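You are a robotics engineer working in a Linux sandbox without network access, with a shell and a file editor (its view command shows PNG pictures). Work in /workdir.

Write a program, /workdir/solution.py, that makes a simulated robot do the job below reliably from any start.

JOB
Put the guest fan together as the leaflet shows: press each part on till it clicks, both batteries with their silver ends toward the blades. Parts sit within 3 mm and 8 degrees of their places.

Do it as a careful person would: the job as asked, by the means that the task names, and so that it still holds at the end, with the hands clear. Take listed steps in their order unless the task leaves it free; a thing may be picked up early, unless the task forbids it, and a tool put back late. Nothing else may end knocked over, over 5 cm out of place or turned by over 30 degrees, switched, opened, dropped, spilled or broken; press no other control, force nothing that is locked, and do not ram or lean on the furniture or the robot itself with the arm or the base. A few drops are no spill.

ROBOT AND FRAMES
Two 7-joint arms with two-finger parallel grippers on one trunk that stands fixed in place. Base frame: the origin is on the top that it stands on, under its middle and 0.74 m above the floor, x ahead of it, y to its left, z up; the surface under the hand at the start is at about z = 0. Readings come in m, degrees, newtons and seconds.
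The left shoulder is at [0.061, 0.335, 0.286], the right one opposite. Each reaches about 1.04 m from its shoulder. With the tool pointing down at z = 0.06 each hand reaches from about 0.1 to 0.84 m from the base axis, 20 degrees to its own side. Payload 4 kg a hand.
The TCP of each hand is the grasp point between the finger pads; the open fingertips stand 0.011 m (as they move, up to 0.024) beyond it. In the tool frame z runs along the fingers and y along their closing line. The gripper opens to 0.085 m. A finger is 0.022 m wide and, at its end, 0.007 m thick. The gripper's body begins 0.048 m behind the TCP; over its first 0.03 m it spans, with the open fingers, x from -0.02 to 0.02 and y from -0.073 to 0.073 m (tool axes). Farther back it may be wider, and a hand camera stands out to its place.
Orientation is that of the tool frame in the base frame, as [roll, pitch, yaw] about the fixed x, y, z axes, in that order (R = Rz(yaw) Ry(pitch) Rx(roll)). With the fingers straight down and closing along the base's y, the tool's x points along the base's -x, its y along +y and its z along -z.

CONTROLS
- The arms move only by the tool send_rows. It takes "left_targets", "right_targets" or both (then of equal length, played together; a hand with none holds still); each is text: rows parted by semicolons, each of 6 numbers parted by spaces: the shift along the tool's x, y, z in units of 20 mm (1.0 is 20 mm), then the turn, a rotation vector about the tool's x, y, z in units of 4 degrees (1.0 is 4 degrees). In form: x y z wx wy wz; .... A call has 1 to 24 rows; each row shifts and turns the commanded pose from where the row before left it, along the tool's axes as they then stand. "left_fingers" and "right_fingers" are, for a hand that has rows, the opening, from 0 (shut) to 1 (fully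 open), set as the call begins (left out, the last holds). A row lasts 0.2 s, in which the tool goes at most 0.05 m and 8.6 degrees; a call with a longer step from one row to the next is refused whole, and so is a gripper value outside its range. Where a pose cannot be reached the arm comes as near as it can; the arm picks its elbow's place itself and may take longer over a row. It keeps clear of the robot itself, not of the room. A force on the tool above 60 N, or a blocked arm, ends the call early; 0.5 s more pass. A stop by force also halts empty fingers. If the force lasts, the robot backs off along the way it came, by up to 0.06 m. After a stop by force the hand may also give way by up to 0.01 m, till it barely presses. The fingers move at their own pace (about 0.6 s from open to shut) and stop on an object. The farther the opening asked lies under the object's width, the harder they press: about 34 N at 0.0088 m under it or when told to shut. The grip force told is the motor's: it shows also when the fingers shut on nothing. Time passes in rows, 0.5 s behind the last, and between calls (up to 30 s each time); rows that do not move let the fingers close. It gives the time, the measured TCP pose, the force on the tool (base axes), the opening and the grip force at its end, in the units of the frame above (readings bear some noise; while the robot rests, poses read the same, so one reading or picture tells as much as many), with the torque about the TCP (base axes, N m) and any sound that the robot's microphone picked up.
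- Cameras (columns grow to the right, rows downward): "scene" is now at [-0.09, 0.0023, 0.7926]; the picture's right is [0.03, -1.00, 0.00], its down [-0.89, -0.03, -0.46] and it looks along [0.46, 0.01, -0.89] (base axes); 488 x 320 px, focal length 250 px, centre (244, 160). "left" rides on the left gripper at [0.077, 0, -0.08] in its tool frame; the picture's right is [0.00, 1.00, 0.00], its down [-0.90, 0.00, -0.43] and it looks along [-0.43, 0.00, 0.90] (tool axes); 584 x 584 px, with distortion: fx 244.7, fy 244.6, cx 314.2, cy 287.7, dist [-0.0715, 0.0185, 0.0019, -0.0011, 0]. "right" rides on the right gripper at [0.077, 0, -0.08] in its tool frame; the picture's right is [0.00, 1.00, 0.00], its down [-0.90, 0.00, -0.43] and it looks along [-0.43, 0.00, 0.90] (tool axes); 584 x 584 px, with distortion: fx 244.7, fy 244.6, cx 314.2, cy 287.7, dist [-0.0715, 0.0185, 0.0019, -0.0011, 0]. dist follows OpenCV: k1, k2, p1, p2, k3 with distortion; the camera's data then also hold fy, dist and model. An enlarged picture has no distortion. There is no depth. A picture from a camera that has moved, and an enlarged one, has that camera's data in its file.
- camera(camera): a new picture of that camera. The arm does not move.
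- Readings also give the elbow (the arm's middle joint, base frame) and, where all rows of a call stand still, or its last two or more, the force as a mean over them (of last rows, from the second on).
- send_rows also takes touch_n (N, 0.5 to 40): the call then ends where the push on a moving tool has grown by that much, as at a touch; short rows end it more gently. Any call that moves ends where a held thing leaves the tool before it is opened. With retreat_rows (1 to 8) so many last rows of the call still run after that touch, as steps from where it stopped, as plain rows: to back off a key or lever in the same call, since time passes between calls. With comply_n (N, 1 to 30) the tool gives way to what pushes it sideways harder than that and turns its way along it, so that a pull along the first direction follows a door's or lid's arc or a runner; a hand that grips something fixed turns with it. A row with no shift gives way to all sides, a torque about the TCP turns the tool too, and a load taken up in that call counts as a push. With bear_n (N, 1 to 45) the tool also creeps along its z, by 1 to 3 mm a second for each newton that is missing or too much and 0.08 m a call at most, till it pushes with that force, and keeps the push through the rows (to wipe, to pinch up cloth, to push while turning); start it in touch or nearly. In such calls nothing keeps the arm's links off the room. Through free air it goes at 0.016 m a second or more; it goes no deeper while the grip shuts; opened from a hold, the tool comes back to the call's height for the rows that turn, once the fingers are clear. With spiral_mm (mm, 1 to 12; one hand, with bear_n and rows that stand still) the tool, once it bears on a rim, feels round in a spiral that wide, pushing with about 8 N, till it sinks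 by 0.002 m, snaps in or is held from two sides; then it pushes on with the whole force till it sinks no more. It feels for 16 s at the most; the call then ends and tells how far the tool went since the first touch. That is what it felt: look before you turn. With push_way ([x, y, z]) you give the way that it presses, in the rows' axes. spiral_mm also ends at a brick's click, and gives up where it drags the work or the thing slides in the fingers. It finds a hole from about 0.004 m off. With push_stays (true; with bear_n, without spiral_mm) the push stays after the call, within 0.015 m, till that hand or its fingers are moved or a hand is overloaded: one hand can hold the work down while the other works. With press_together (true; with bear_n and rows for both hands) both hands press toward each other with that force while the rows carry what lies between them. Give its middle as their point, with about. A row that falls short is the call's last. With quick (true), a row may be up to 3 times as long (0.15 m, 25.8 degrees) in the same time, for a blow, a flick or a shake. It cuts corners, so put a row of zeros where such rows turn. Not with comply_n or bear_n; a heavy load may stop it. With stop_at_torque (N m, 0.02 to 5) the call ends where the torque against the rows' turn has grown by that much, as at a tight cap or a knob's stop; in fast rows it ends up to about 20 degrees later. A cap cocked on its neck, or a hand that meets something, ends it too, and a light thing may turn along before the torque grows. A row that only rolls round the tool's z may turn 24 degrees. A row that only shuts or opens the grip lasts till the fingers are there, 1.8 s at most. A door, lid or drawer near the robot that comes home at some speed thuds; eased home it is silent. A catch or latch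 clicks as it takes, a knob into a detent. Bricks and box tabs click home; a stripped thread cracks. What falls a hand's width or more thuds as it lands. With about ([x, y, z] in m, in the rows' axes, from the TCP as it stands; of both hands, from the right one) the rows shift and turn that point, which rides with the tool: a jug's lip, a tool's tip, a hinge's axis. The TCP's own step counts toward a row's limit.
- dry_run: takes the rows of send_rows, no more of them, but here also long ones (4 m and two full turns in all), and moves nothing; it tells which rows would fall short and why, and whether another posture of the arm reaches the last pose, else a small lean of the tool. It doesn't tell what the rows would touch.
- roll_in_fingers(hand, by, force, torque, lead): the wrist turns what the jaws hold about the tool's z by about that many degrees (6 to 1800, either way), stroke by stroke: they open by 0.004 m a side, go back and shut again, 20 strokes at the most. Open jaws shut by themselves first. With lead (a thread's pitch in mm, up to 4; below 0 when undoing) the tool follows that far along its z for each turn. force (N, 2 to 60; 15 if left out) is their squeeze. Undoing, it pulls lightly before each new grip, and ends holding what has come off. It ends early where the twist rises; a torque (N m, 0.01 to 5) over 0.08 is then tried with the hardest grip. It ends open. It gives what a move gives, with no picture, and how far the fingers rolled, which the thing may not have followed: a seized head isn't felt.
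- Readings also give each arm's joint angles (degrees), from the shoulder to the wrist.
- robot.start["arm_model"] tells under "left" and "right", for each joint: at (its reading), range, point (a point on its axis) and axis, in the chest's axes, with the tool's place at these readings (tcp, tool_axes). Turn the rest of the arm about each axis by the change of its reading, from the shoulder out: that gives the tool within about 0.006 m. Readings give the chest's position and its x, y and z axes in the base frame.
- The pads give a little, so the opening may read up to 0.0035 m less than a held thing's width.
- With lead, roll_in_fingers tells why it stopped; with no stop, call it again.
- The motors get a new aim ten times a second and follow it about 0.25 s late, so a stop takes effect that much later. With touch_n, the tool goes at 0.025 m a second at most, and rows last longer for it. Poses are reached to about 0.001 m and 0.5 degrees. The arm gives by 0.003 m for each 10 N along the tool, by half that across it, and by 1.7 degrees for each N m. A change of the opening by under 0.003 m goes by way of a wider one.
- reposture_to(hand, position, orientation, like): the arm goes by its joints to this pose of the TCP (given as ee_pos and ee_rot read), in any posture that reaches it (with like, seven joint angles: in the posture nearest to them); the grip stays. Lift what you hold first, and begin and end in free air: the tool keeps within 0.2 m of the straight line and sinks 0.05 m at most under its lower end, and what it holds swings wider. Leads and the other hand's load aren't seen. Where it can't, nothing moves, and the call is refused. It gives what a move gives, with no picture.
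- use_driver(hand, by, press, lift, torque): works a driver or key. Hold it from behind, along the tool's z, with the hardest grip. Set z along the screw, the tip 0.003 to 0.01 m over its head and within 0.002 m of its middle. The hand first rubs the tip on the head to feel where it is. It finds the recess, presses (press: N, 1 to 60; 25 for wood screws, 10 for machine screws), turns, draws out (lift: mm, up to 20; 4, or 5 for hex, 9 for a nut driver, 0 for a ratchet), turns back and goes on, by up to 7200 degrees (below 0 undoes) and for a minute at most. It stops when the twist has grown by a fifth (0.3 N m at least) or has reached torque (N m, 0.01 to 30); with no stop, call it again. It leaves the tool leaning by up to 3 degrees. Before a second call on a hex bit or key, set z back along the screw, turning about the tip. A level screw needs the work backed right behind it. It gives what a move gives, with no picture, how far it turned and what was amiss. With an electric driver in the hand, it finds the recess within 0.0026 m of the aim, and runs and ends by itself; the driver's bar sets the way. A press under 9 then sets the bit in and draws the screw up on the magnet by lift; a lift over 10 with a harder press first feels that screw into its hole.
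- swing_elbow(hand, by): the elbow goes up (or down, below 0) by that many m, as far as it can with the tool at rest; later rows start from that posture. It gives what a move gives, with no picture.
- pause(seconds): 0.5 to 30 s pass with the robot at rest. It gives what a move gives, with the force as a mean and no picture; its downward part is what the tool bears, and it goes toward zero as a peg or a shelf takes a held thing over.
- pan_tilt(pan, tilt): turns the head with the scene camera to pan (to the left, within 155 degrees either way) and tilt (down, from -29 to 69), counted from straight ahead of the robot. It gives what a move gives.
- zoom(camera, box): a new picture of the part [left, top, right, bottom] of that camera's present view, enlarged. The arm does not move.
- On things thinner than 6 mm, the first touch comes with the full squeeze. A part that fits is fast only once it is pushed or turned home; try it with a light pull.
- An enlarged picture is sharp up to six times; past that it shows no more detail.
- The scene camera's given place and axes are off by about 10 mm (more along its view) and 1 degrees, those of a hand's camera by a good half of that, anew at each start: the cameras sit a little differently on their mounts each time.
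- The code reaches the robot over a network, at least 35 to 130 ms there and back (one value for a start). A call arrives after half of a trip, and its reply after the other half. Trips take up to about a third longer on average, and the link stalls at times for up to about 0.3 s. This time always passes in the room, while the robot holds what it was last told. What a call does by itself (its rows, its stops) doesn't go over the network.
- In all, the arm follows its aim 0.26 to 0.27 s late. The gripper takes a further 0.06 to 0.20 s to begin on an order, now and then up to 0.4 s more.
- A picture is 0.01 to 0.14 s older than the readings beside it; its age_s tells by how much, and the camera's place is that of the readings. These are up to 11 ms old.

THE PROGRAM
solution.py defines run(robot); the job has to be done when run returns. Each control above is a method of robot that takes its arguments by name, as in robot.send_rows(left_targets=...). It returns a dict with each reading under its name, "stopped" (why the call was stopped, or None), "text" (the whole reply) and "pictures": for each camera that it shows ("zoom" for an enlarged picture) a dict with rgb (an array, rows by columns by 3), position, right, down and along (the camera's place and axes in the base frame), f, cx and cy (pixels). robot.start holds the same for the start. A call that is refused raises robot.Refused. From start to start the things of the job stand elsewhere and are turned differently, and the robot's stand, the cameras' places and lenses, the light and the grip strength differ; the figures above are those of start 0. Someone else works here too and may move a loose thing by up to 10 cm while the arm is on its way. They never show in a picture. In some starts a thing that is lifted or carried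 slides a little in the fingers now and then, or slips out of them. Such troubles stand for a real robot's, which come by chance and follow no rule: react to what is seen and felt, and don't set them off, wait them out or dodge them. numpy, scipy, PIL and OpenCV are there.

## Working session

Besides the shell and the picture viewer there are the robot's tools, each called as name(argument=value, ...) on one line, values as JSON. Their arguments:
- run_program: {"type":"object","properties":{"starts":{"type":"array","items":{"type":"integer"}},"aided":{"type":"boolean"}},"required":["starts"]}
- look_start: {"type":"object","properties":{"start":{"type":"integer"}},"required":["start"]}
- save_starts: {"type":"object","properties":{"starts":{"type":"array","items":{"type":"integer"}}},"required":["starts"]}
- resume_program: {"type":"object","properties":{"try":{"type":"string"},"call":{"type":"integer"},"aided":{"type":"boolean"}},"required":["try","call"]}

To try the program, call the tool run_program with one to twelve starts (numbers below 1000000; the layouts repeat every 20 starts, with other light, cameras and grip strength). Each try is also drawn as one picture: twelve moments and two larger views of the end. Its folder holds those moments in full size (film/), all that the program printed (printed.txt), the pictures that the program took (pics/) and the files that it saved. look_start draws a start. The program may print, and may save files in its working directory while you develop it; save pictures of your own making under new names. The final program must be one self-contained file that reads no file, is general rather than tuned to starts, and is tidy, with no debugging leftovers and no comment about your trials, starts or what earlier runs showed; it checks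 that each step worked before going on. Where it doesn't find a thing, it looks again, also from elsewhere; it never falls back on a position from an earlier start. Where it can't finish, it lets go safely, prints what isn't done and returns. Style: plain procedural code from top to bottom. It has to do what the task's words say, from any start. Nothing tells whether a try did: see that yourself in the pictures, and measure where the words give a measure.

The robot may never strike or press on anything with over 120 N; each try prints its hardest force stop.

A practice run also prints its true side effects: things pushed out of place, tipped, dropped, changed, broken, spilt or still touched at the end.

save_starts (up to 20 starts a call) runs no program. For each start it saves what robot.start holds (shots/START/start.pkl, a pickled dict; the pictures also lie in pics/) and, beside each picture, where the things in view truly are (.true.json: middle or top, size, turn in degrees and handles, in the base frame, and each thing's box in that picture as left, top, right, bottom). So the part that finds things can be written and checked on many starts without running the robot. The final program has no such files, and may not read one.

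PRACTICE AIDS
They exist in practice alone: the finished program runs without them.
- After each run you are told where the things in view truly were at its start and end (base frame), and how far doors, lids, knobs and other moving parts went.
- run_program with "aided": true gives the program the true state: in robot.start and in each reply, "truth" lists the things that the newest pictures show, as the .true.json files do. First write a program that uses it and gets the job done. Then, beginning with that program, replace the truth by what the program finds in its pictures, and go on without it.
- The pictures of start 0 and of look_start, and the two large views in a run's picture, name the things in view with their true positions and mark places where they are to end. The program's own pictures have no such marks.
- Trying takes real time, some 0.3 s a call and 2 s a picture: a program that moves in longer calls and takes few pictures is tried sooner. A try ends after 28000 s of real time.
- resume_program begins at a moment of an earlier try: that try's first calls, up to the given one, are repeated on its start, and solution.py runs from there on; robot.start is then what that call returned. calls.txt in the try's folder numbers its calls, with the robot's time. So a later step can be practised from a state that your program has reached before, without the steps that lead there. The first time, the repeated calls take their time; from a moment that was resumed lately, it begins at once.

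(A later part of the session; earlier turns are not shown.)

View /workdir/m.png

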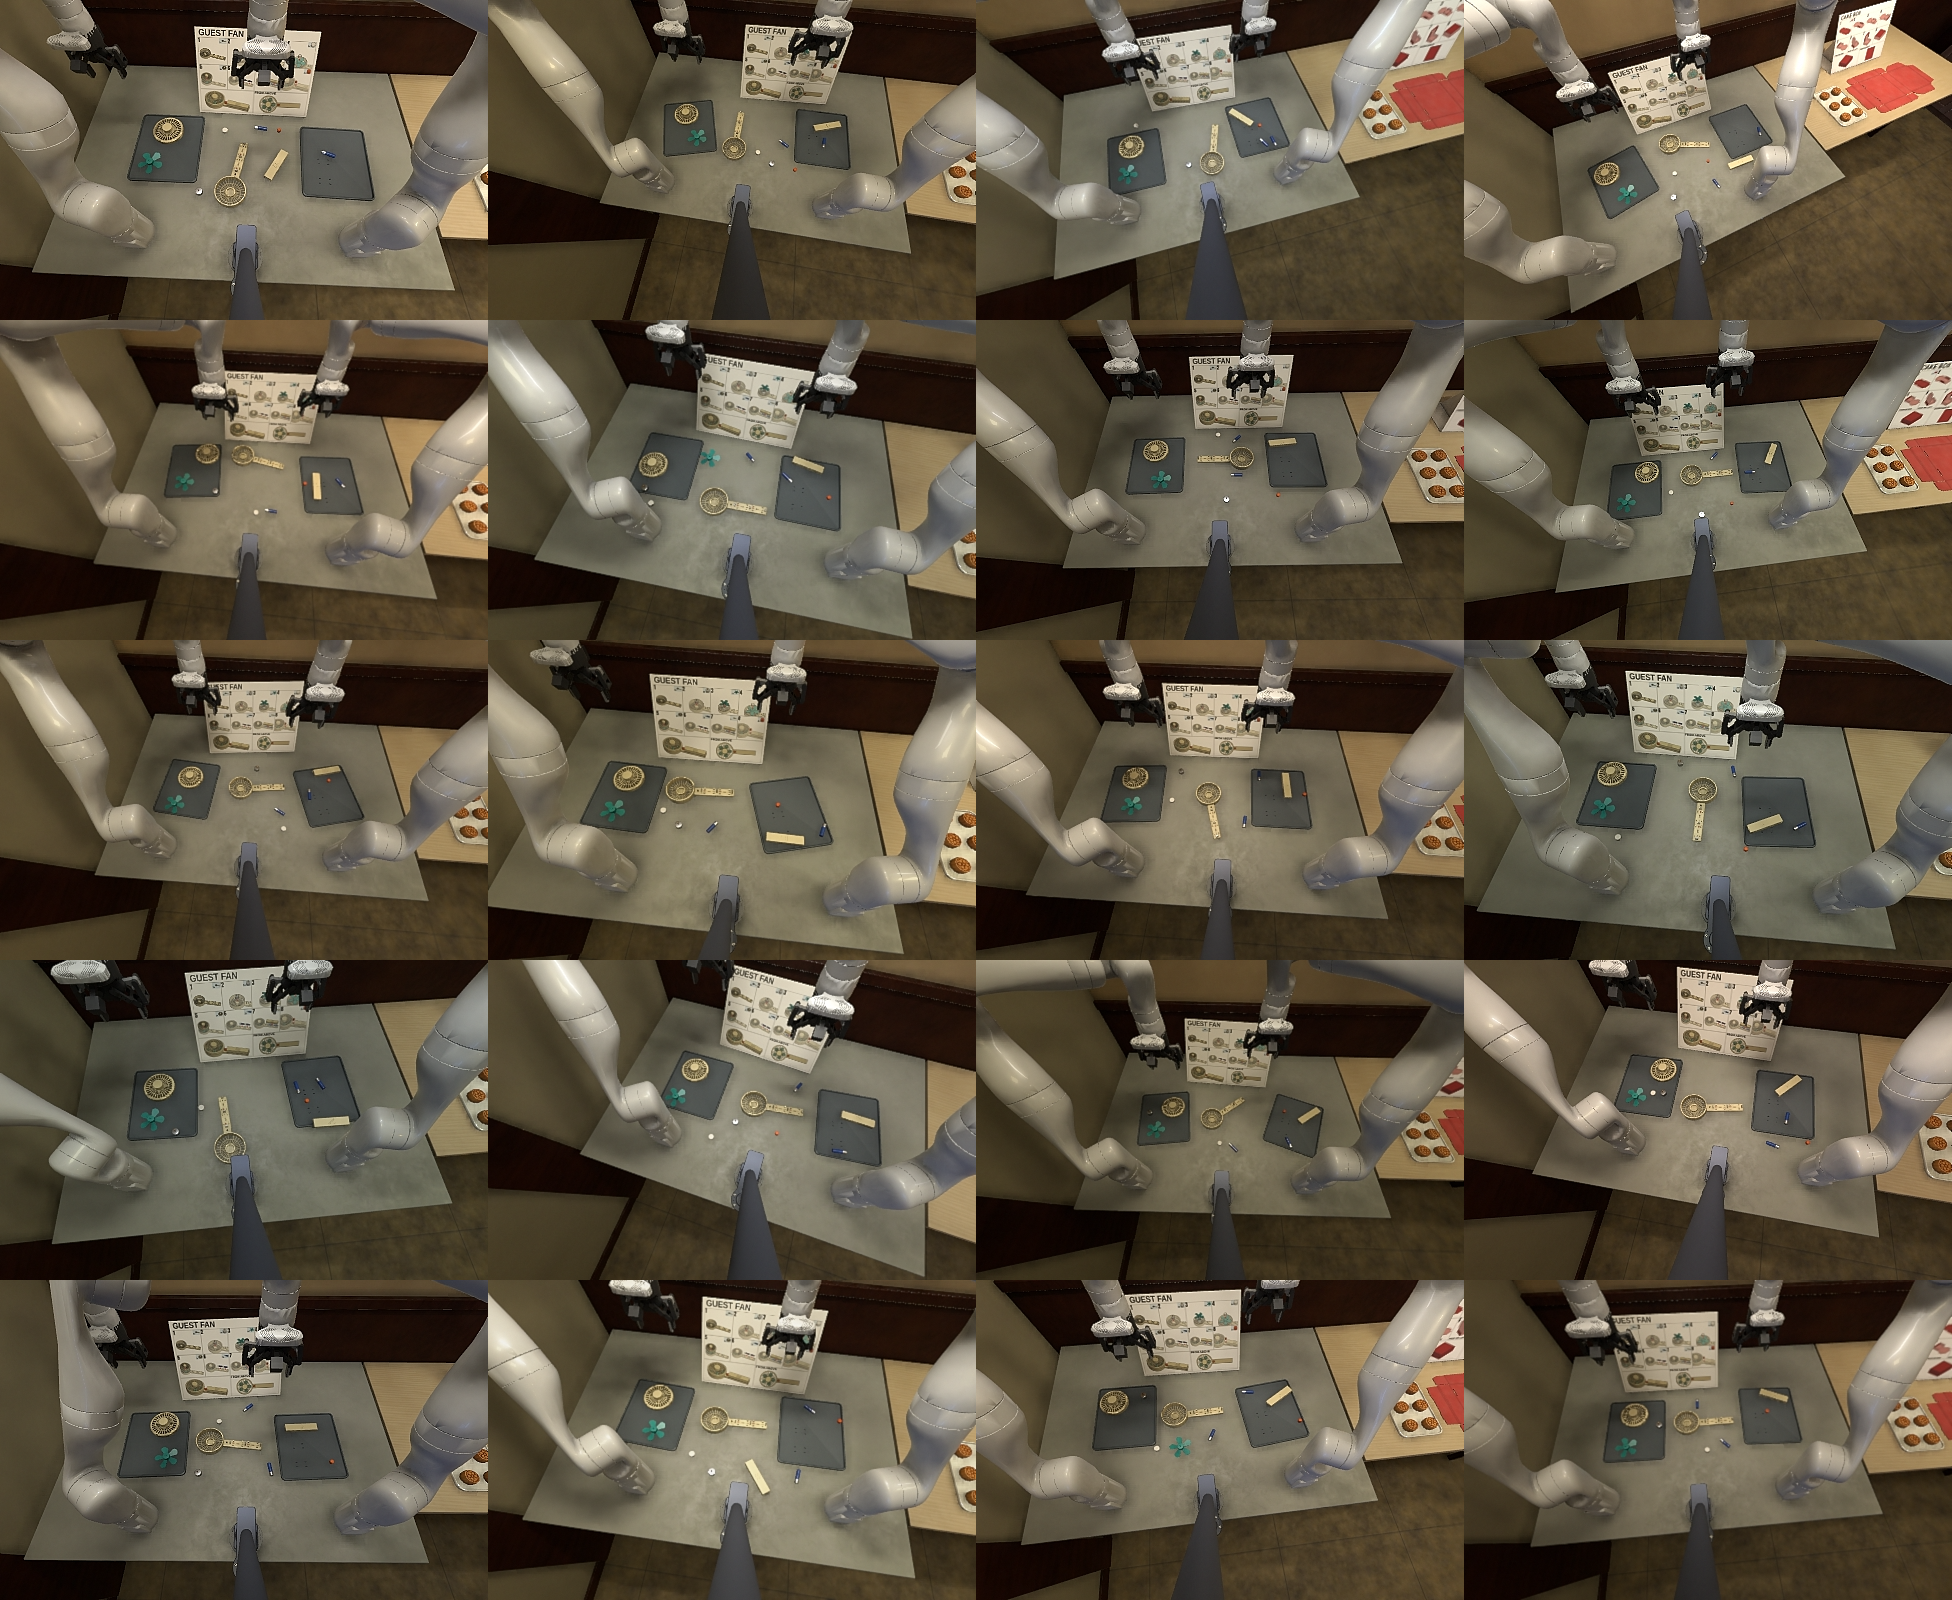

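```bash
cd /workdir; cat > base.py <<'E'
import numpy as np, cv2, pickle, math
from scipy.spatial.transform import Rotation as Rot
S={}
def note(r):
    S['r']=r
    return r
def pose(h):
    r=S['r']
    return np.array(r[h+'_ee_pos'],float), Rot.from_euler('xyz',r[h+'_ee_rot'],degrees=True).as_matrix()
def down(yaw,pitch=0):
    return Rot.from_euler('z',yaw,degrees=True).as_matrix()@np.diag([-1.,1,-1])@Rot.from_euler('y',pitch,degrees=True).as_matrix()
def rows_to(p0,R0,p1,R1,step=0.04,turn=8.0):
    rv=Rot.from_matrix(R0.T@R1).as_rotvec()
    n=max(1,int(math.ceil(max(np.linalg.norm(p1-p0)/step,np.degrees(np.linalg.norm(rv))/turn))))
    rows=[];R=R0
    for i in range(n):
        rows.append(np.r_[R.T@(p1-p0)/n/0.02,np.degrees(rv)/n/4])
        R=R@Rot.from_rotvec(rv/n).as_matrix()
    return rows
def txt(rows): return '; '.join(' '.join('%.4f'%v for v in r) for r in rows)
def move(robot,h,p,R=None,fingers=None,step=0.04,**kw):
    p0,R0=pose(h)
    if R is None: R=R0
    rows=rows_to(p0,R0,np.array(p,float),R,step)
    while rows:
        a={h+'_targets':txt(rows[:24])};rows=rows[24:]
        if fingers is not None: a[h+'_fingers']=fingers
        r=note(robot.send_rows(**a,**kw))
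        if r['stopped']: print('stopped',r['stopped']);break
    return r
E
cat base.py > solution.py; cat >> solution.py <<'E'
def run(robot):
    note(robot.start)
    r=move(robot,'right',[0.36,-0.35,0.30],down(0))
    print(r['text'], r['pictures'].keys())
    r=robot.camera(camera='scene'); print(r['text'])
    r=robot.zoom(camera='scene',box=[190,22,326,122]);print(r['text'],{k:(v.shape if k=='rgb' else v) for k,v in r['pictures']['zoom'].items()})
    for b in ([192,35,262,80],[255,35,325,80],[192,58,262,100],[255,58,325,100],[192,82,262,120],[250,82,320,120]):
        robot.zoom(camera='scene',box=b)
    r=move(robot,'right',[0.42,-0.012,0.28],down(0,-20))
    print(r['text'])
    r=robot.camera(camera='right'); print(r['text'])
    r=robot.zoom(camera='right',box=[100,0,520,320]);print(r['text'],{k:(v.shape if k=='rgb' else v) for k,v in r['pictures']['zoom'].items()})
E
```

```text
(no output)
```

run_program(starts=[0], aided=true)

```text
start 0: the program ran to its end; ended at 10 s after 12 calls; force stops 0; side effects: none; picture: runs/002_start0/film.png
truly, at the start (base frame, m): fan body middle [0.274, 0.043, 0.013], turned -12.0 degrees; fan motor middle [0.2, 0.162, 0.015], turned -36.0 degrees; five-blade rotor middle [0.301, 0.343, 0.016], turned -105.0 degrees; rotor cap middle [0.451, 0.094, 0.006], turned 92.0 degrees; fan guard middle [0.436, 0.305, 0.021], turned -90.0 degrees; blue battery middle [0.36, -0.285, 0.012], turned -111.0 degrees; blue battery middle [0.466, -0.041, 0.007], turned -99.0 degrees; battery cover middle [0.31, -0.097, 0.009], turned -30.0 degrees; switch cap middle [0.46, -0.112, 0.006], turned 24.0 degrees; fan head tray middle [0.371, 0.295, 0.006], turned -90.0 degrees; guest fan leaflet middle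 [0.626, -0.012, 0.133], turned -91.0 degrees; fan handle tray middle [0.335, -0.306, 0.006], turned -92.0 degrees
truly, at the end (base frame, m): fan body middle [0.274, 0.043, 0.013], turned -12.0 degrees; fan motor middle [0.2, 0.162, 0.015], turned -36.0 degrees; five-blade rotor middle [0.301, 0.343, 0.016], turned -105.0 degrees; rotor cap middle [0.451, 0.094, 0.006], turned 92.0 degrees; fan guard middle [0.436, 0.305, 0.021], turned -90.0 degrees; blue battery middle [0.36, -0.285, 0.012], turned -111.0 degrees; blue battery middle [0.466, -0.041, 0.007], turned -99.0 degrees; battery cover middle [0.31, -0.097, 0.009], turned -30.0 degrees; switch cap middle [0.46, -0.112, 0.006], turned 24.0 degrees; guest fan leaflet middle [0.626, -0.012, 0.133], turned -91.0 degrees; fan head tray middle [0.371, 0.295, 0.006], turned -90.0 degrees; fan handle tray middle [0.335, -0.306, 0.006], turned -92.0 degrees
t: 5.6
left_ee_pos: [0.4614, 0.4246, 0.2608]
left_ee_rot: [180.0, 0.0, -180.0]
left_wrist_force: [-0.1, 0.9, 0.3]
left_torque: [-0.02, -0.03, 0.02]
left_gripper_width: 0.0852
left_finger_force: 0.1
left_joint angles: [14.2, 18.5, 37.2, 96.4, -11.8, 69.1, -154.2]
left_elbow: [0.195, 0.3024, 0.6838]
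right_ee_pos: [0.36, -0.3495, 0.2978]
right_ee_rot: [180.0, 0.0, 180.0]
right_wrist_force: [0.6, -0.4, 0.2]
right_torque: [0.01, 0.02, -0.01]
right_gripper_width: 0.0849
right_finger_force: 0.1
right_joint angles: [-70.4, 35.5, -104.8, 106.6, 34.3, 84.8, 138.9]
right_elbow: [0.1249, -0.5607, 0.6292]
right joints allow a turn about the tool's z of: [350.0, -70.0]
chest position: [0.0001, -0.0, 0.2859]
chest axes: [[1.0, 0.0, 0.0], [0.0, 1.0, 0.0], [0.0, 0.0, 1.0]]
head pan, tilt: [1.9, 62.9] dict_keys([])
taken
3.20 times; it has an f, cx and cy of its own {'position': array([-0.09  ,  0.0023,  0.7926]), 'right': array([ 0.0326, -0.9995,  0.    ]), 'down': array([-0.8899, -0.0291, -0.4552]), 'along': array([ 0.455 ,  0.0149, -0.8904]), 'f': 800.0, 'cx': 199.2, 'cy': 441.6, 'age_s': 0.024, 'rgb': (320, 488, 3)}
t: 9.7
left_ee_pos: [0.4614, 0.4245, 0.2607]
left_ee_rot: [180.0, 0.0, -180.0]
left_wrist_force: [0.3, 0.7, -0.5]
left_torque: [0.0, 0.01, 0.0]
left_gripper_width: 0.0852
left_finger_force: 0.0
left_joint angles: [14.2, 18.5, 37.2, 96.4, -11.8, 69.1, -154.2]
left_elbow: [0.1985, 0.3031, 0.6816]
right_ee_pos: [0.4198, -0.014, 0.2803]
right_ee_rot: [-180.0, 20.1, 180.0]
right_wrist_force: [-0.1, 0.0, -0.9]
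right_torque: [-0.02, 0.0, -0.02]
right_gripper_width: 0.0849
right_finger_force: 0.1
right_joint angles: [8.2, 28.9, -64.8, 95.0, 47.9, 70.6, 95.4]
right_elbow: [0.2562, -0.3118, 0.6592]
right joints allow a turn about the tool's z of: [300.0, -90.0]
chest position: [0.0001, -0.0, 0.2859]
chest axes: [[1.0, 0.0, 0.0], [0.0, 1.0, 0.0], [0.0, 0.0, 1.0]]
head pan, tilt: [1.9, 62.9]
taken
1.30 times; it has an f, cx and cy of its own {'position': array([ 0.3209, -0.0139,  0.3296]), 'right': array([1.e-04, 1.e+00, 5.e-04]), 'down': array([ 7.006e-01, -4.000e-04,  7.136e-01]), 'along': array([ 7.136e-01,  3.000e-04, -7.006e-01]), 'f': 316.9, 'cx': 296.1, 'cy': 435.2, 'age_s': 0.042, 'rgb': (584, 584, 3)}
```

```bash
cd /workdir; ls -R runs/002_start0; cat runs/002_start0/calls.txt; cat > mont.py <<'E'
import sys,cv2,numpy as np
out=sys.argv[1];n=int(sys.argv[2]);sc=float(sys.argv[3])
ims=[cv2.imread(f) for f in sys.argv[4:]]
ims=[cv2.resize(i,None,fx=sc,fy=sc,interpolation=cv2.INTER_CUBIC if sc>1 else cv2.INTER_AREA) for i in ims]
H=max(i.shape[0] for i in ims);W=max(i.shape[1] for i in ims)
M=np.zeros((H*((len(ims)+n-1)//n),W*n,3),np.uint8)
for k,i in enumerate(ims):
    cv2.putText(i,sys.argv[4+k].split('/')[-1][:-4],(3,14),0,0.45,(0,255,255),1)
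    M[k//n*H:k//n*H+i.shape[0],k%n*W:k%n*W+i.shape[1]]=i
cv2.imwrite(out,M)
E
python3 mont.py m.png 2 1.6 $(ls runs/002_start0/pics/*zoom.png | sed -n 2,7p)
```

```text
runs/002_start0:
calls.txt
film
film.png
pics
printed.txt
solution.py

runs/002_start0/film:
00_0s.png
01_0s.png
02_6s.png
03_6s.png
04_6s.png
05_6s.png
06_6s.png
07_6s.png
08_6s.png
09_6s.png
10_10s.png
11_10s.png

runs/002_start0/pics:
000_left.json
000_left.png
000_right.json
000_right.png
000_scene.json
000_scene.png
003_scene.json
003_scene.png
004_zoom.json
004_zoom.png
005_zoom.json
005_zoom.png
006_zoom.json
006_zoom.png
007_zoom.json
007_zoom.png
008_zoom.json
008_zoom.png
009_zoom.json
009_zoom.png
010_zoom.json
010_zoom.png
012_right.json
012_right.png
013_zoom.json
013_zoom.png
1 5.6 s send_rows
2 5.8 s camera
3 5.9 s zoom
4 6.0 s zoom
5 6.1 s zoom
6 6.2 s zoom
7 6.3 s zoom
8 6.4 s zoom
9 6.5 s zoom
10 9.7 s send_rows
11 9.8 s camera
12 9.9 s zoom
```

View /workdir/m.png

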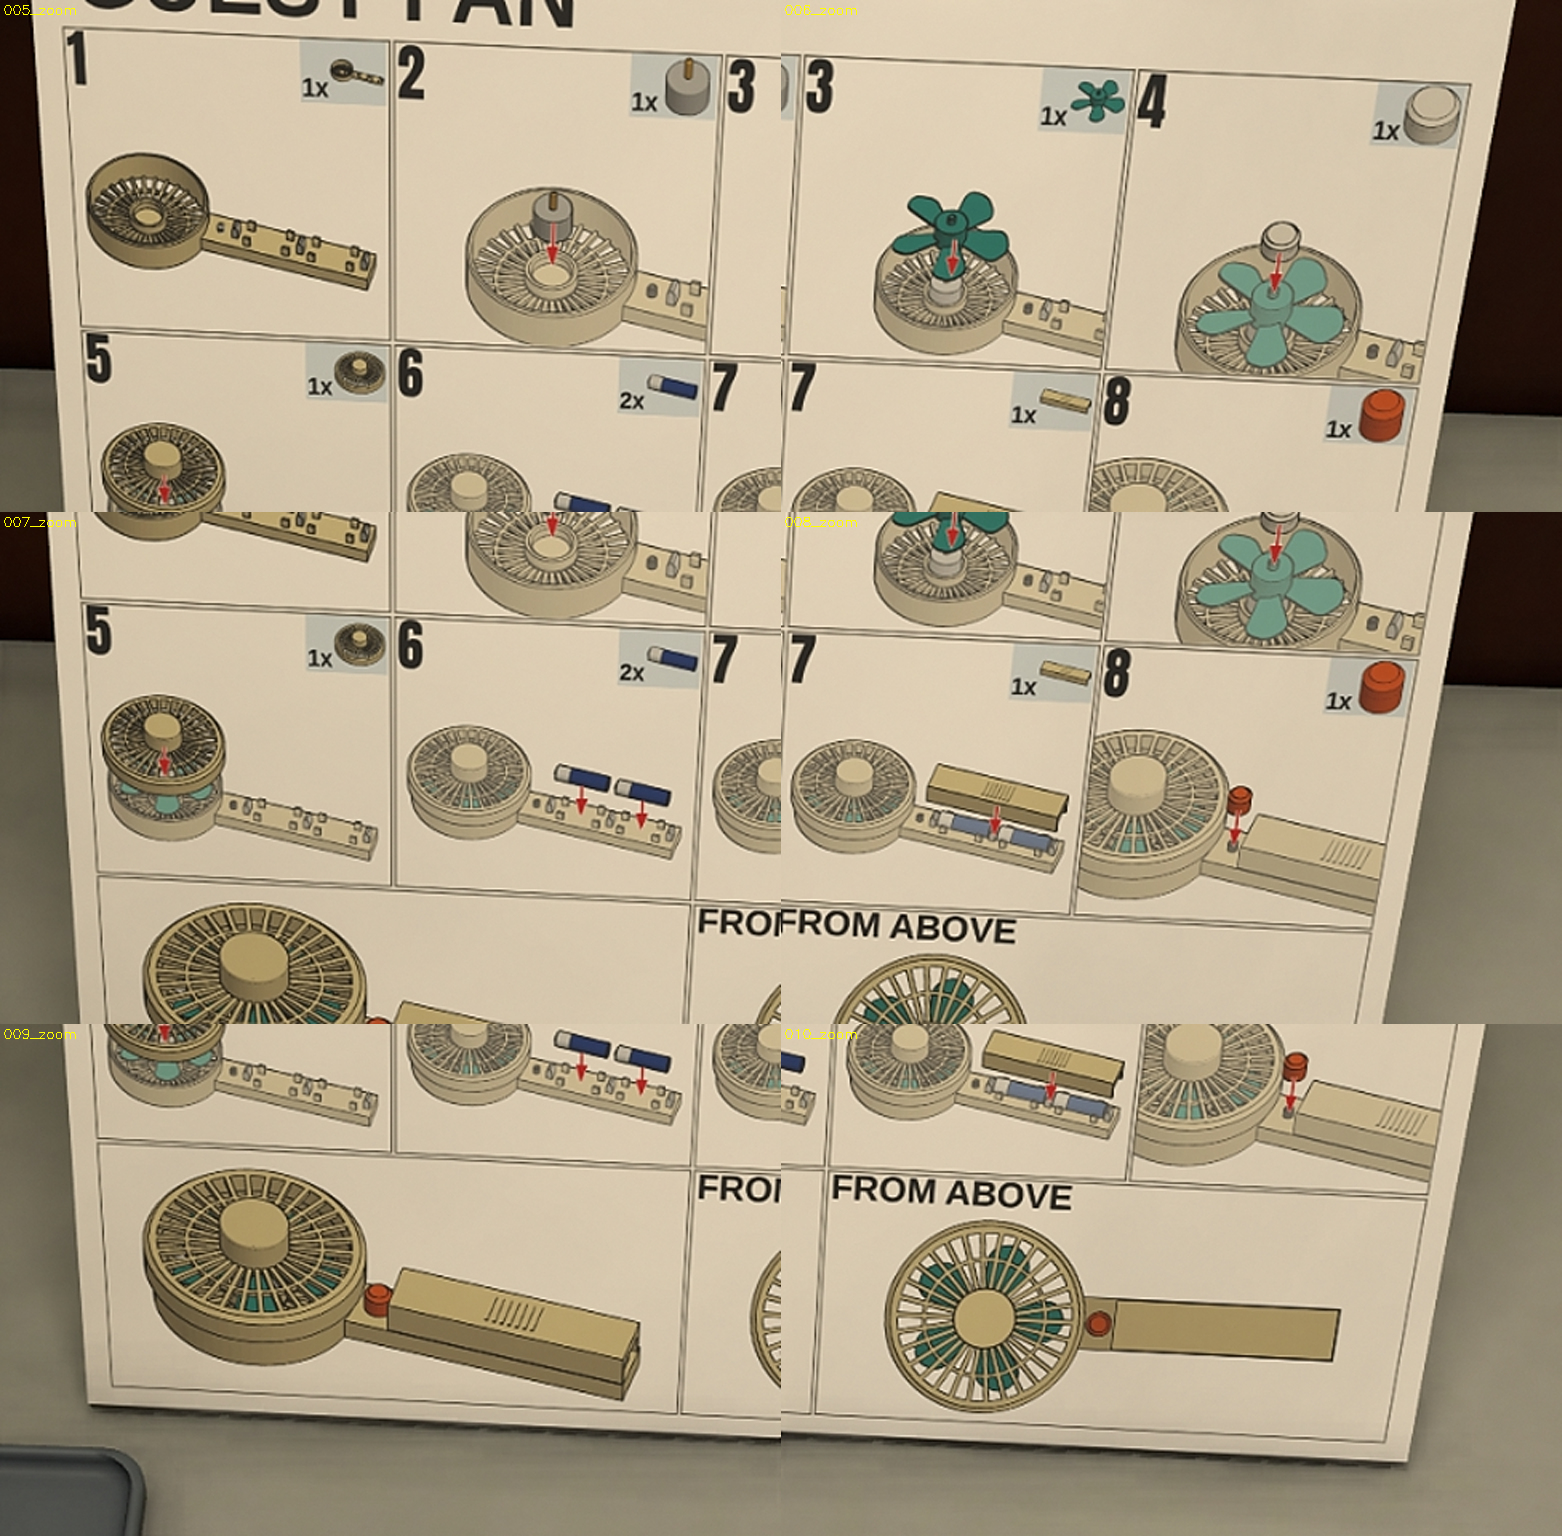

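```bash
cd /workdir; cat >> base.py <<'E'
def project(pic,P):
    d=np.atleast_2d(P)-pic['position']
    z=d@pic['along'];x=d@pic['right']/z;y=d@pic['down']/z
    if 'dist' in pic:
        k1,k2,p1,p2,k3=pic['dist'];r2=x*x+y*y;g=1+k1*r2+k2*r2*r2+k3*r2**3
        x,y=x*g+2*p1*x*y+p2*(r2+2*x*x),y*g+p1*(r2+2*y*y)+2*p2*x*y
    return np.c_[pic['cx']+pic['f']*x,pic['cy']+pic.get('fy',pic['f'])*y]
def campic(h):
    p,R=pose(h);c=dict(S['cam'][h])
    c['position']=p+R@c['position']
    for k in('right','down','along'): c[k]=R@c[k]
    return c
def init(robot):
    note(robot.start);S['cam']={}
    for h in('left','right'):
        p,R=pose(h);c={k:v for k,v in robot.start['pictures'][h].items() if k!='rgb'}
        c['position']=R.T@(c['position']-p)
        for k in('right','down','along'): c[k]=R.T@c[k]
        S['cam'][h]=c
def zoomat(robot,h,P,half):
    u,v=project(campic(h),np.array(P))[0]
    r=robot.zoom(camera=h,box=[int(u-half),int(v-half),int(u+half),int(v+half)])
    return r
E
cat base.py > solution.py; cat >> solution.py <<'E'
def run(robot):
    init(robot)
    print(robot.start.keys()); print(S['cam'])
    move(robot,'left',[0.4,0.5,0.30],down(0))
    a=np.radians(-12);u=np.array([np.cos(a),np.sin(a),0]);c=np.array([0.274,0.043,0.013])
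    head=c-u*0.0725
    for P,half in [(head,85),(c+u*0.015,49),(c+u*0.085,49),([0.31,-0.097,0.009],100),([0.466,-0.041,0.007],49),([0.46,-0.112,0.006],30),([0.36,-0.285,0.012],49)]:
        P=np.array(P)
        for dx in(0.077,-0.02):
            p0,_=pose('right')
            move(robot,'right',[P[0]+dx-(0.03 if P[0]>0.42 and dx>0 else 0),P[1],0.10],down(0))
            r=zoomat(robot,'right',P,half)
    print(r.keys(),r.get('truth'))
    move(robot,'right',[0.36,-0.35,0.30],down(0))
    for P,half in [([0.2,0.162,0.015],35),([0.301,0.343,0.016],70),([0.451,0.094,0.006],30),([0.436,0.305,0.021],95)]:
        P=np.array(P)
        for dx in(0.077,-0.02):
            move(robot,'left',[P[0]+dx-(0.03 if P[0]>0.42 and dx>0 else 0),P[1],0.10],down(0))
            r=zoomat(robot,'left',P,half)
E
```

```text
(no output)
```

run_program(starts=[0], aided=true)

```text
start 0: the program ran to its end; ended at 46 s after 46 calls; force stops 0; side effects: none; picture: runs/003_start0/film.png
truly, at the start (base frame, m): fan body middle [0.274, 0.043, 0.013], turned -12.0 degrees; fan motor middle [0.2, 0.162, 0.015], turned -36.0 degrees; five-blade rotor middle [0.301, 0.343, 0.016], turned -105.0 degrees; rotor cap middle [0.451, 0.094, 0.006], turned 92.0 degrees; fan guard middle [0.436, 0.305, 0.021], turned -90.0 degrees; blue battery middle [0.36, -0.285, 0.012], turned -111.0 degrees; blue battery middle [0.466, -0.041, 0.007], turned -99.0 degrees; battery cover middle [0.31, -0.097, 0.009], turned -30.0 degrees; switch cap middle [0.46, -0.112, 0.006], turned 24.0 degrees; fan head tray middle [0.371, 0.295, 0.006], turned -90.0 degrees; guest fan leaflet middle [0.626, -0.012, 0.133], turned -91.0 degrees; fan handle tray middle [0.335, -0.306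, 0.006], turned -92.0 degrees
truly, at the end (base frame, m): fan body middle [0.274, 0.043, 0.013], turned -12.0 degrees; fan motor middle [0.2, 0.162, 0.015], turned -36.0 degrees; five-blade rotor middle [0.301, 0.343, 0.016], turned -105.0 degrees; rotor cap middle [0.451, 0.094, 0.006], turned 92.0 degrees; fan guard middle [0.436, 0.305, 0.021], turned -90.0 degrees; blue battery middle [0.36, -0.285, 0.012], turned -111.0 degrees; blue battery middle [0.466, -0.041, 0.007], turned -99.0 degrees; battery cover middle [0.31, -0.097, 0.009], turned -30.0 degrees; switch cap middle [0.46, -0.112, 0.006], turned 24.0 degrees; fan head tray middle [0.371, 0.295, 0.006], turned -90.0 degrees; fan handle tray middle [0.335, -0.306, 0.006], turned -92.0 degrees; guest fan leaflet middle [0.626, -0.012, 0.133], turned -91.0 degrees
position': array([ 0.0764, -0.0002, -0.0794]), 'right': array([-5.0e-04,  1.0e+00, -1.3e-03]), 'down': array([-0.9029, -0.0011, -0.4297]), 'along': array([-4.297e-01,  9.000e-04,  9.029e-01]), 'f': 244.7, 'cx': 314.2, 'cy': 287.7, 'fy': 244.6, 'dist': array([-0.0715,  0.0185,  0.0019, -0.0011,  0.    ]), 'model': 'radial', 'age_s': 0.031}, 'right': {'position': array([ 0.0764, -0.0001, -0.0802]), 'right': array([-6.0e-04,  1.0e+00, -1.5e-03]), 'down': array([-0.9029, -0.0011, -0.4299]), 'along': array([-0.4299,  0.0012,  0.9029]), 'f': 244.7, 'cx': 314.2, 'cy': 287.7, 'fy': 244.6, 'dist': array([-0.0715,  0.0185,  0.0019, -0.0011,  0.    ]), 'model': 'radial', 'age_s': 0.04}}
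dict_keys(['stopped', 'text', '5.92 times; it has an f, cx and cy of its own', 'truth', 'pictures']) [{'name': 'fan body', 'centre': [0.274, 0.043, 0.013], 'size': [0.249, 0.104, 0.026], 'yaw': -12.0, 'tilt': 0, 'foot_top_z': [0.0, 0.026]}, {'name': 'fan motor', 'centre': [0.2, 0.162, 0.015], 'size': [0.024, 0.024, 0.03], 'yaw': -36.0, 'tilt': 0, 'foot_top_z': [0.0, 0.03]}, {'name': 'five-blade rotor', 'centre': [0.301, 0.343, 0.016], 'size': [0.082, 0.085, 0.022], 'yaw': -105.0, 'tilt': 0, 'foot_top_z': [0.005, 0.027]}, {'name': 'rotor cap', 'centre': [0.451, 0.094, 0.006], 'size': [0.021, 0.021, 0.011], 'yaw': 92.0, 'tilt': 0, 'foot_top_z': [0.0, 0.011]}, {'name': 'fan guard', 'centre': [0.436, 0.305, 0.021], 'size': [0.112, 0.112, 0.032], 'yaw': -90.0, 'tilt': 0, 'foot_top_z': [0.005, 0.038]}, {'name': 'blue battery', 'centre': [0.36, -0.285, 0.012], 'size': [0.05, 0.014, 0.014], 'yaw': -111.0, 'tilt': 0, 'foot_top_z': [0.005, 0.019]}, {'name': 'blue battery', 'centre': [0.466, -0.041, 0.007], 'size': [0.05, 0.014, 0.014], 'yaw': -99.0, 'tilt': 0, 'foot_top_z': [0.0, 0.014]}, {'name': 'battery cover', 'centre': [0.31, -0.097, 0.009], 'size': [0.124, 0.029, 0.018], 'yaw': -30.0, 'tilt': 0, 'foot_top_z': [0.0, 0.018]}, {'name': 'switch cap', 'centre': [0.46, -0.112, 0.006], 'size': [0.014, 0.014, 0.012], 'yaw': 24.0, 'tilt': 0, 'foot_top_z': [0.0, 0.012]}, {'name': 'fan handle tray', 'centre': [0.335, -0.306, 0.006], 'size': [0.24, 0.28, 0.012], 'yaw': -92.0, 'tilt': 0, 'foot_top_z': [0.0, 0.012]}, {'name': 'fan head tray', 'centre': [0.371, 0.295, 0.006], 'size': [0.24, 0.28, 0.012], 'yaw': -90.0, 'tilt': 0, 'foot_top_z': [0.0, 0.012]}, {'name': 'guest fan leaflet', 'centre': [0.626, -0.012, 0.133], 'size': [0.42, 0.193, 0.265], 'yaw': -91.0, 'tilt': 0, 'foot_top_z': [0.0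, 0.265]}]
```

```bash
cd /workdir; python3 mont.py m.png 3 1 $(ls runs/003_start0/pics/*zoom.png | sed -n 1,6p); python3 mont.py m2.png 4 0.75 $(ls runs/003_start0/pics/*zoom.png | sed -n 7,22p); cat runs/003_start0/calls.txt | tr '\n' ';'
```

```text
1 2.0 s send_rows;2 4.2 s send_rows;3 4.3 s zoom;4 5.5 s send_rows;5 5.6 s zoom;6 7.4 s send_rows;7 7.5 s zoom;8 8.8 s send_rows;9 8.8 s zoom;10 10.6 s send_rows;11 10.7 s zoom;12 11.9 s send_rows;13 12.0 s zoom;14 13.5 s send_rows;15 13.6 s zoom;16 14.8 s send_rows;17 14.9 s zoom;18 16.9 s send_rows;19 17.0 s zoom;20 18.0 s send_rows;21 18.1 s zoom;22 19.4 s send_rows;23 19.4 s zoom;24 21.2 s send_rows;25 21.3 s zoom;26 23.1 s send_rows;27 23.2 s zoom;28 24.5 s send_rows;29 24.6 s zoom;30 27.8 s send_rows;31 31.2 s send_rows;32 31.3 s zoom;33 32.5 s send_rows;34 32.6 s zoom;35 35.4 s send_rows;36 35.5 s zoom;37 36.9 s send_rows;38 37.0 s zoom;39 40.2 s send_rows;40 40.3 s zoom;41 42.1 s send_rows;42 42.2 s zoom;43 44.8 s send_rows;44 44.9 s zoom;45 46.0 s send_rows;46 46.0 s zoom;
```

View /workdir/m.png

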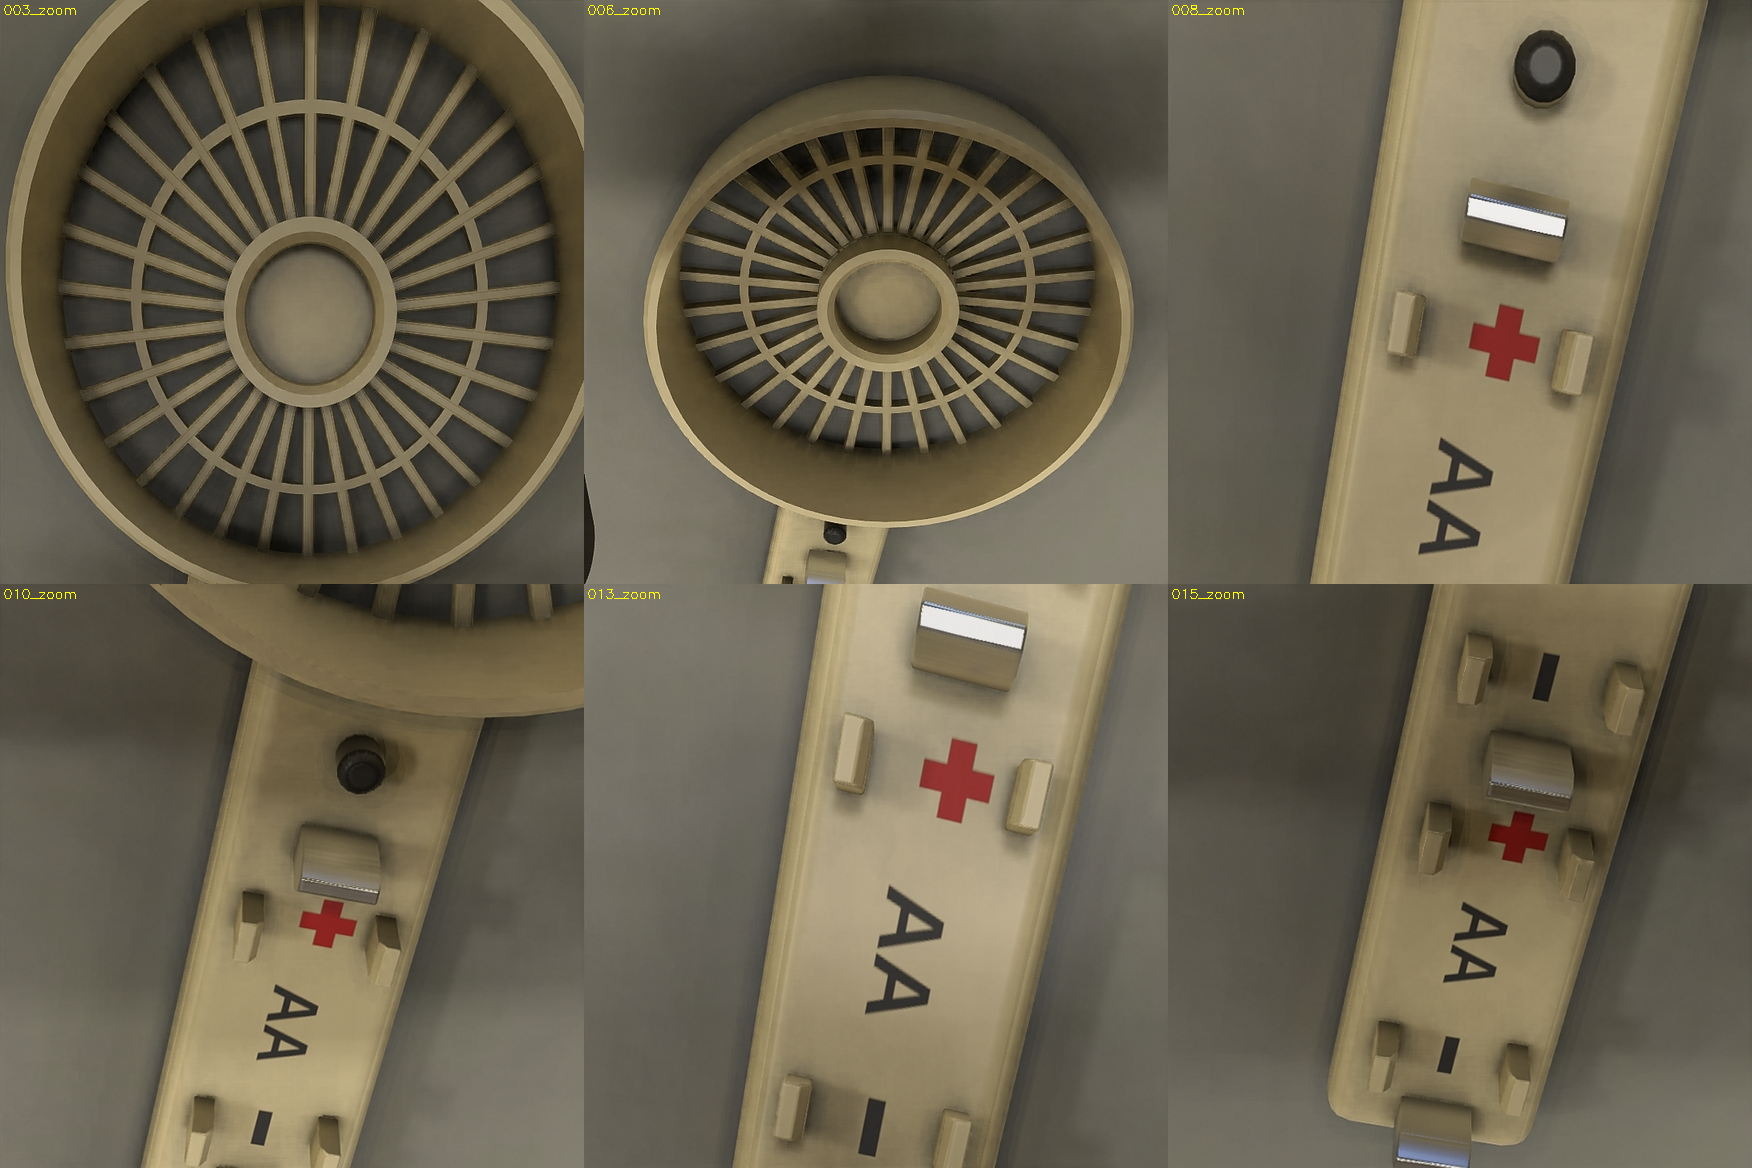

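View /workdir/m2.png

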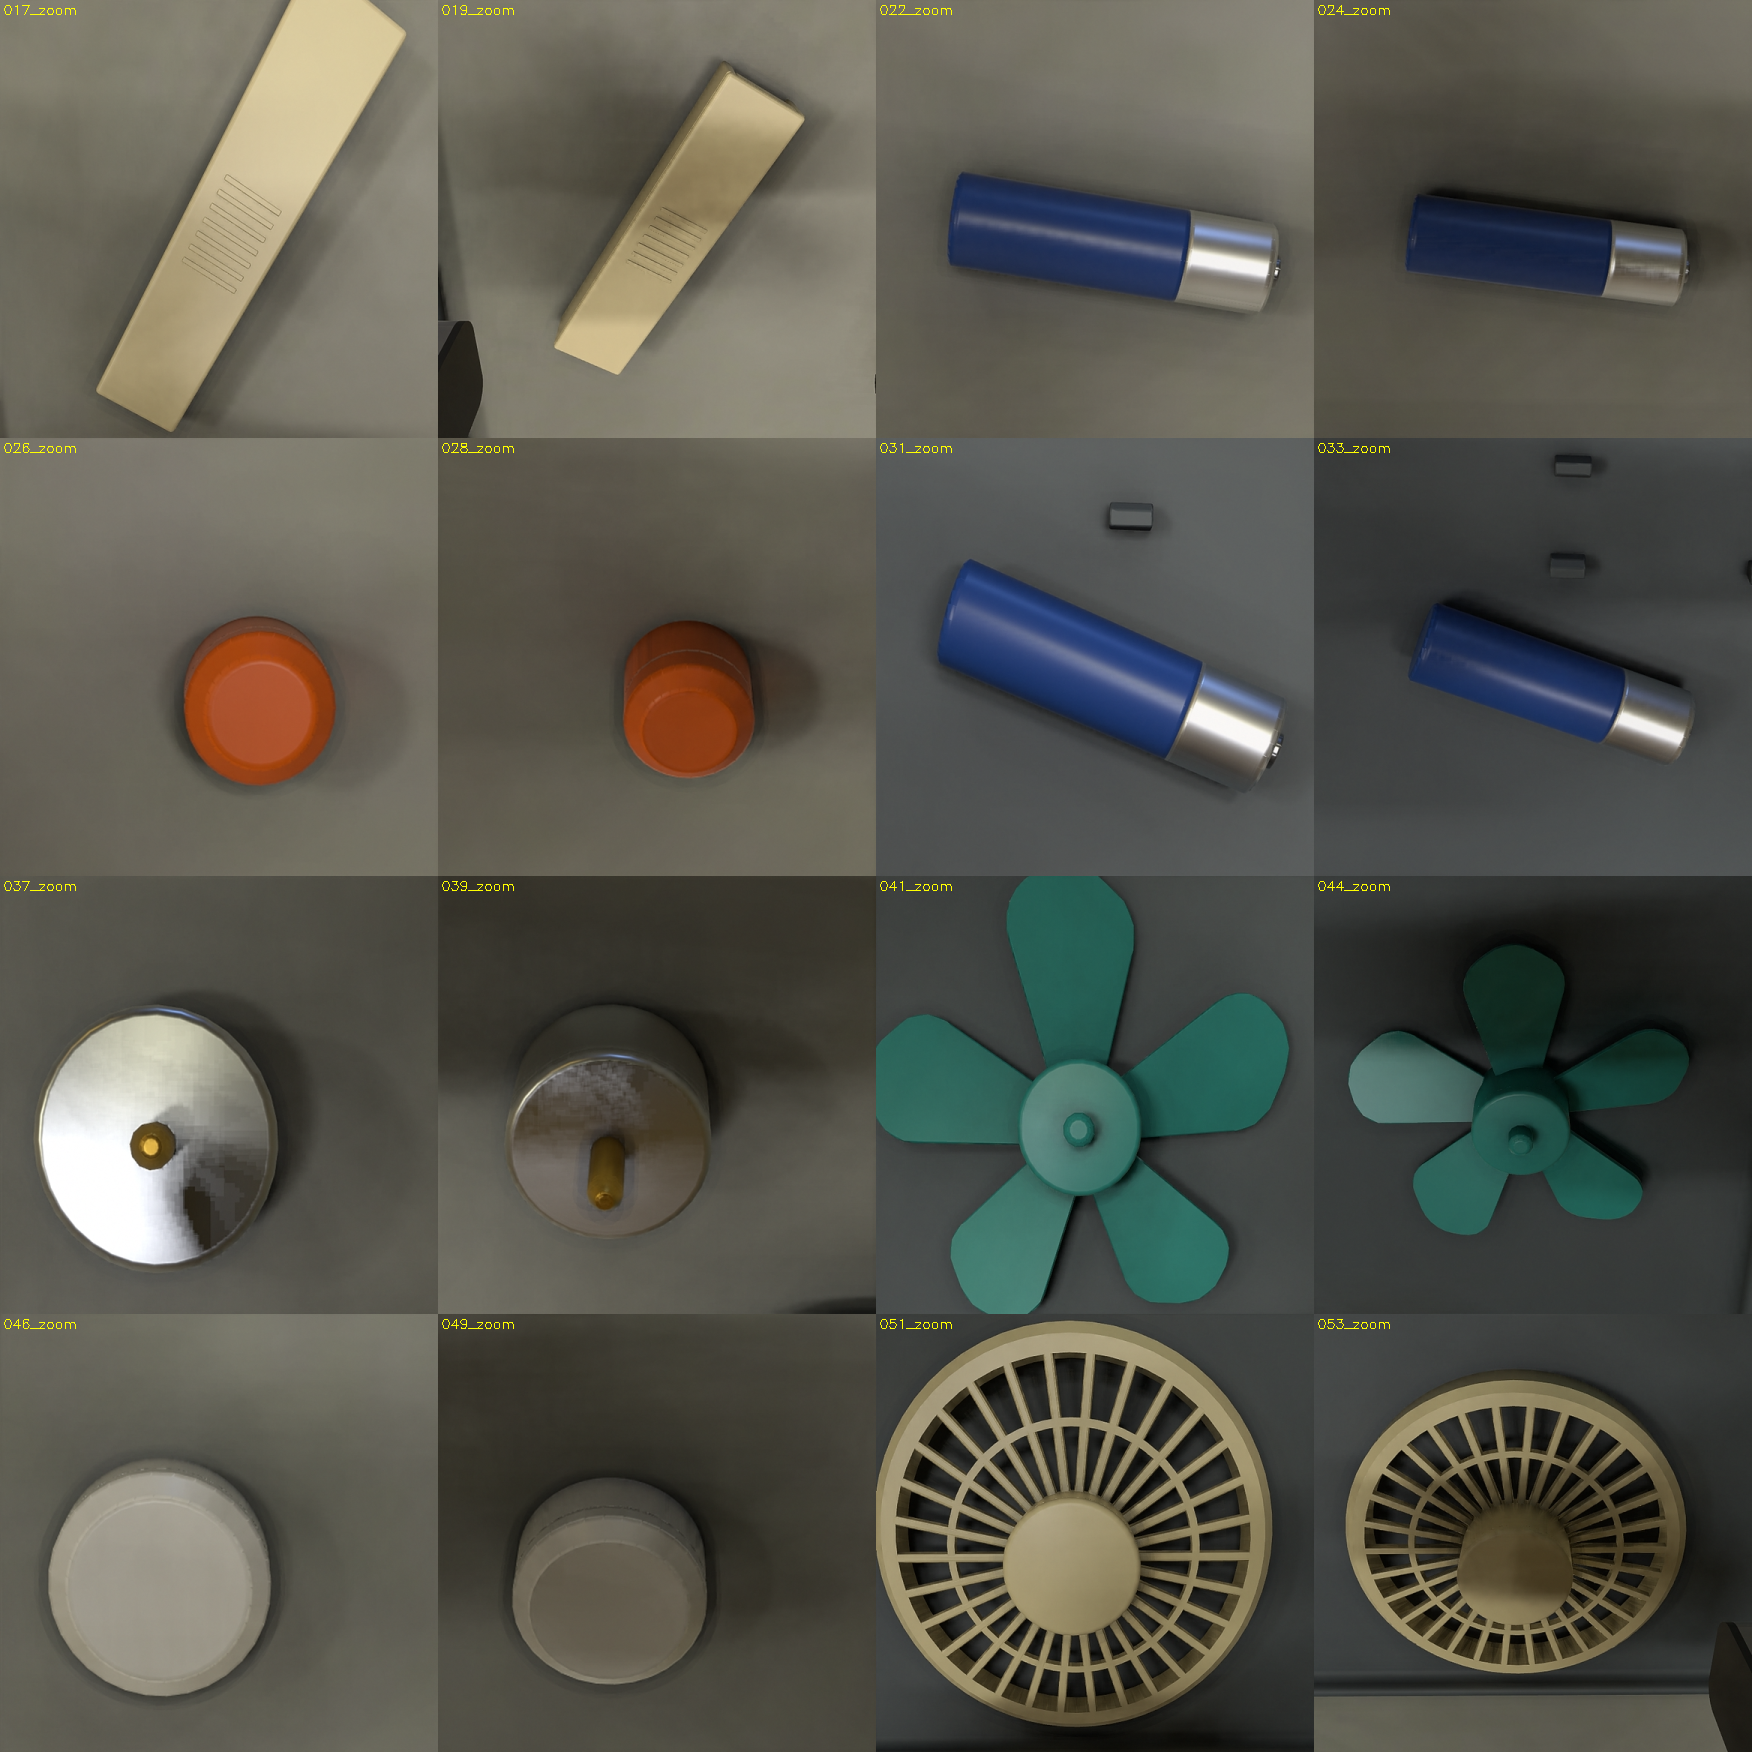

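```bash
cd /workdir; cat base.py > solution.py; cat >> solution.py <<'E'
def show(tag,h):
    r=S['r'];print(tag,r['t'],r[h+'_ee_pos'],r[h+'_ee_rot'],r[h+'_joint angles'],r[h+'_elbow'],r[h+'_wrist_force'])
def run(robot):
    init(robot)
    move(robot,'left',[0.4,0.5,0.30],down(0))
    a=np.radians(-12);u=np.array([np.cos(a),np.sin(a),0]);c=np.array([0.274,0.043,0.01])
    M=c+u*0.035
    log=[]
    for h in('right','left'):
      for yaw,pitch,d,lean in [(0,0,0.18,0),(0,0,0.30,0),(60,0,0.18,0),(120,0,0.18,0),(60,-20,0.18,20),(0,20,0.18,-20),(-60,0,0.18,30),(-120,0,0.18,0),(-60,0,0.2,-20),(0,-25,0.18,45)]:
        R=down(yaw,pitch)
        fw=np.array([np.cos(np.radians(yaw)),np.sin(np.radians(yaw)),0])
        cam=M+d*(np.array([0,0,1])*np.cos(np.radians(lean))-fw*np.sin(np.radians(lean)))
        p=cam-R@np.array([0.077,0,-0.08])
        if p[2]<0.08: p[2]=0.08
        print('target',np.round(p,4),yaw,pitch)
        move(robot,h,p,R);show(' moved',h)
        note(robot.pause(seconds=0.5));show(' paused',h)
        note(robot.send_rows(**{h+'_targets':'0 0 0 0 0 0'}));show(' zero',h)
        r=zoomat(robot,h,M,85 if d<0.25 else 55)
        log.append((h,pose(h),r['pictures']['zoom']))
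      move(robot,h,[0.36,-0.35 if h=='right' else 0.4,0.30],down(0))
    pickle.dump(log,open('cal.pkl','wb'))
E
```

```text
(no output)
```

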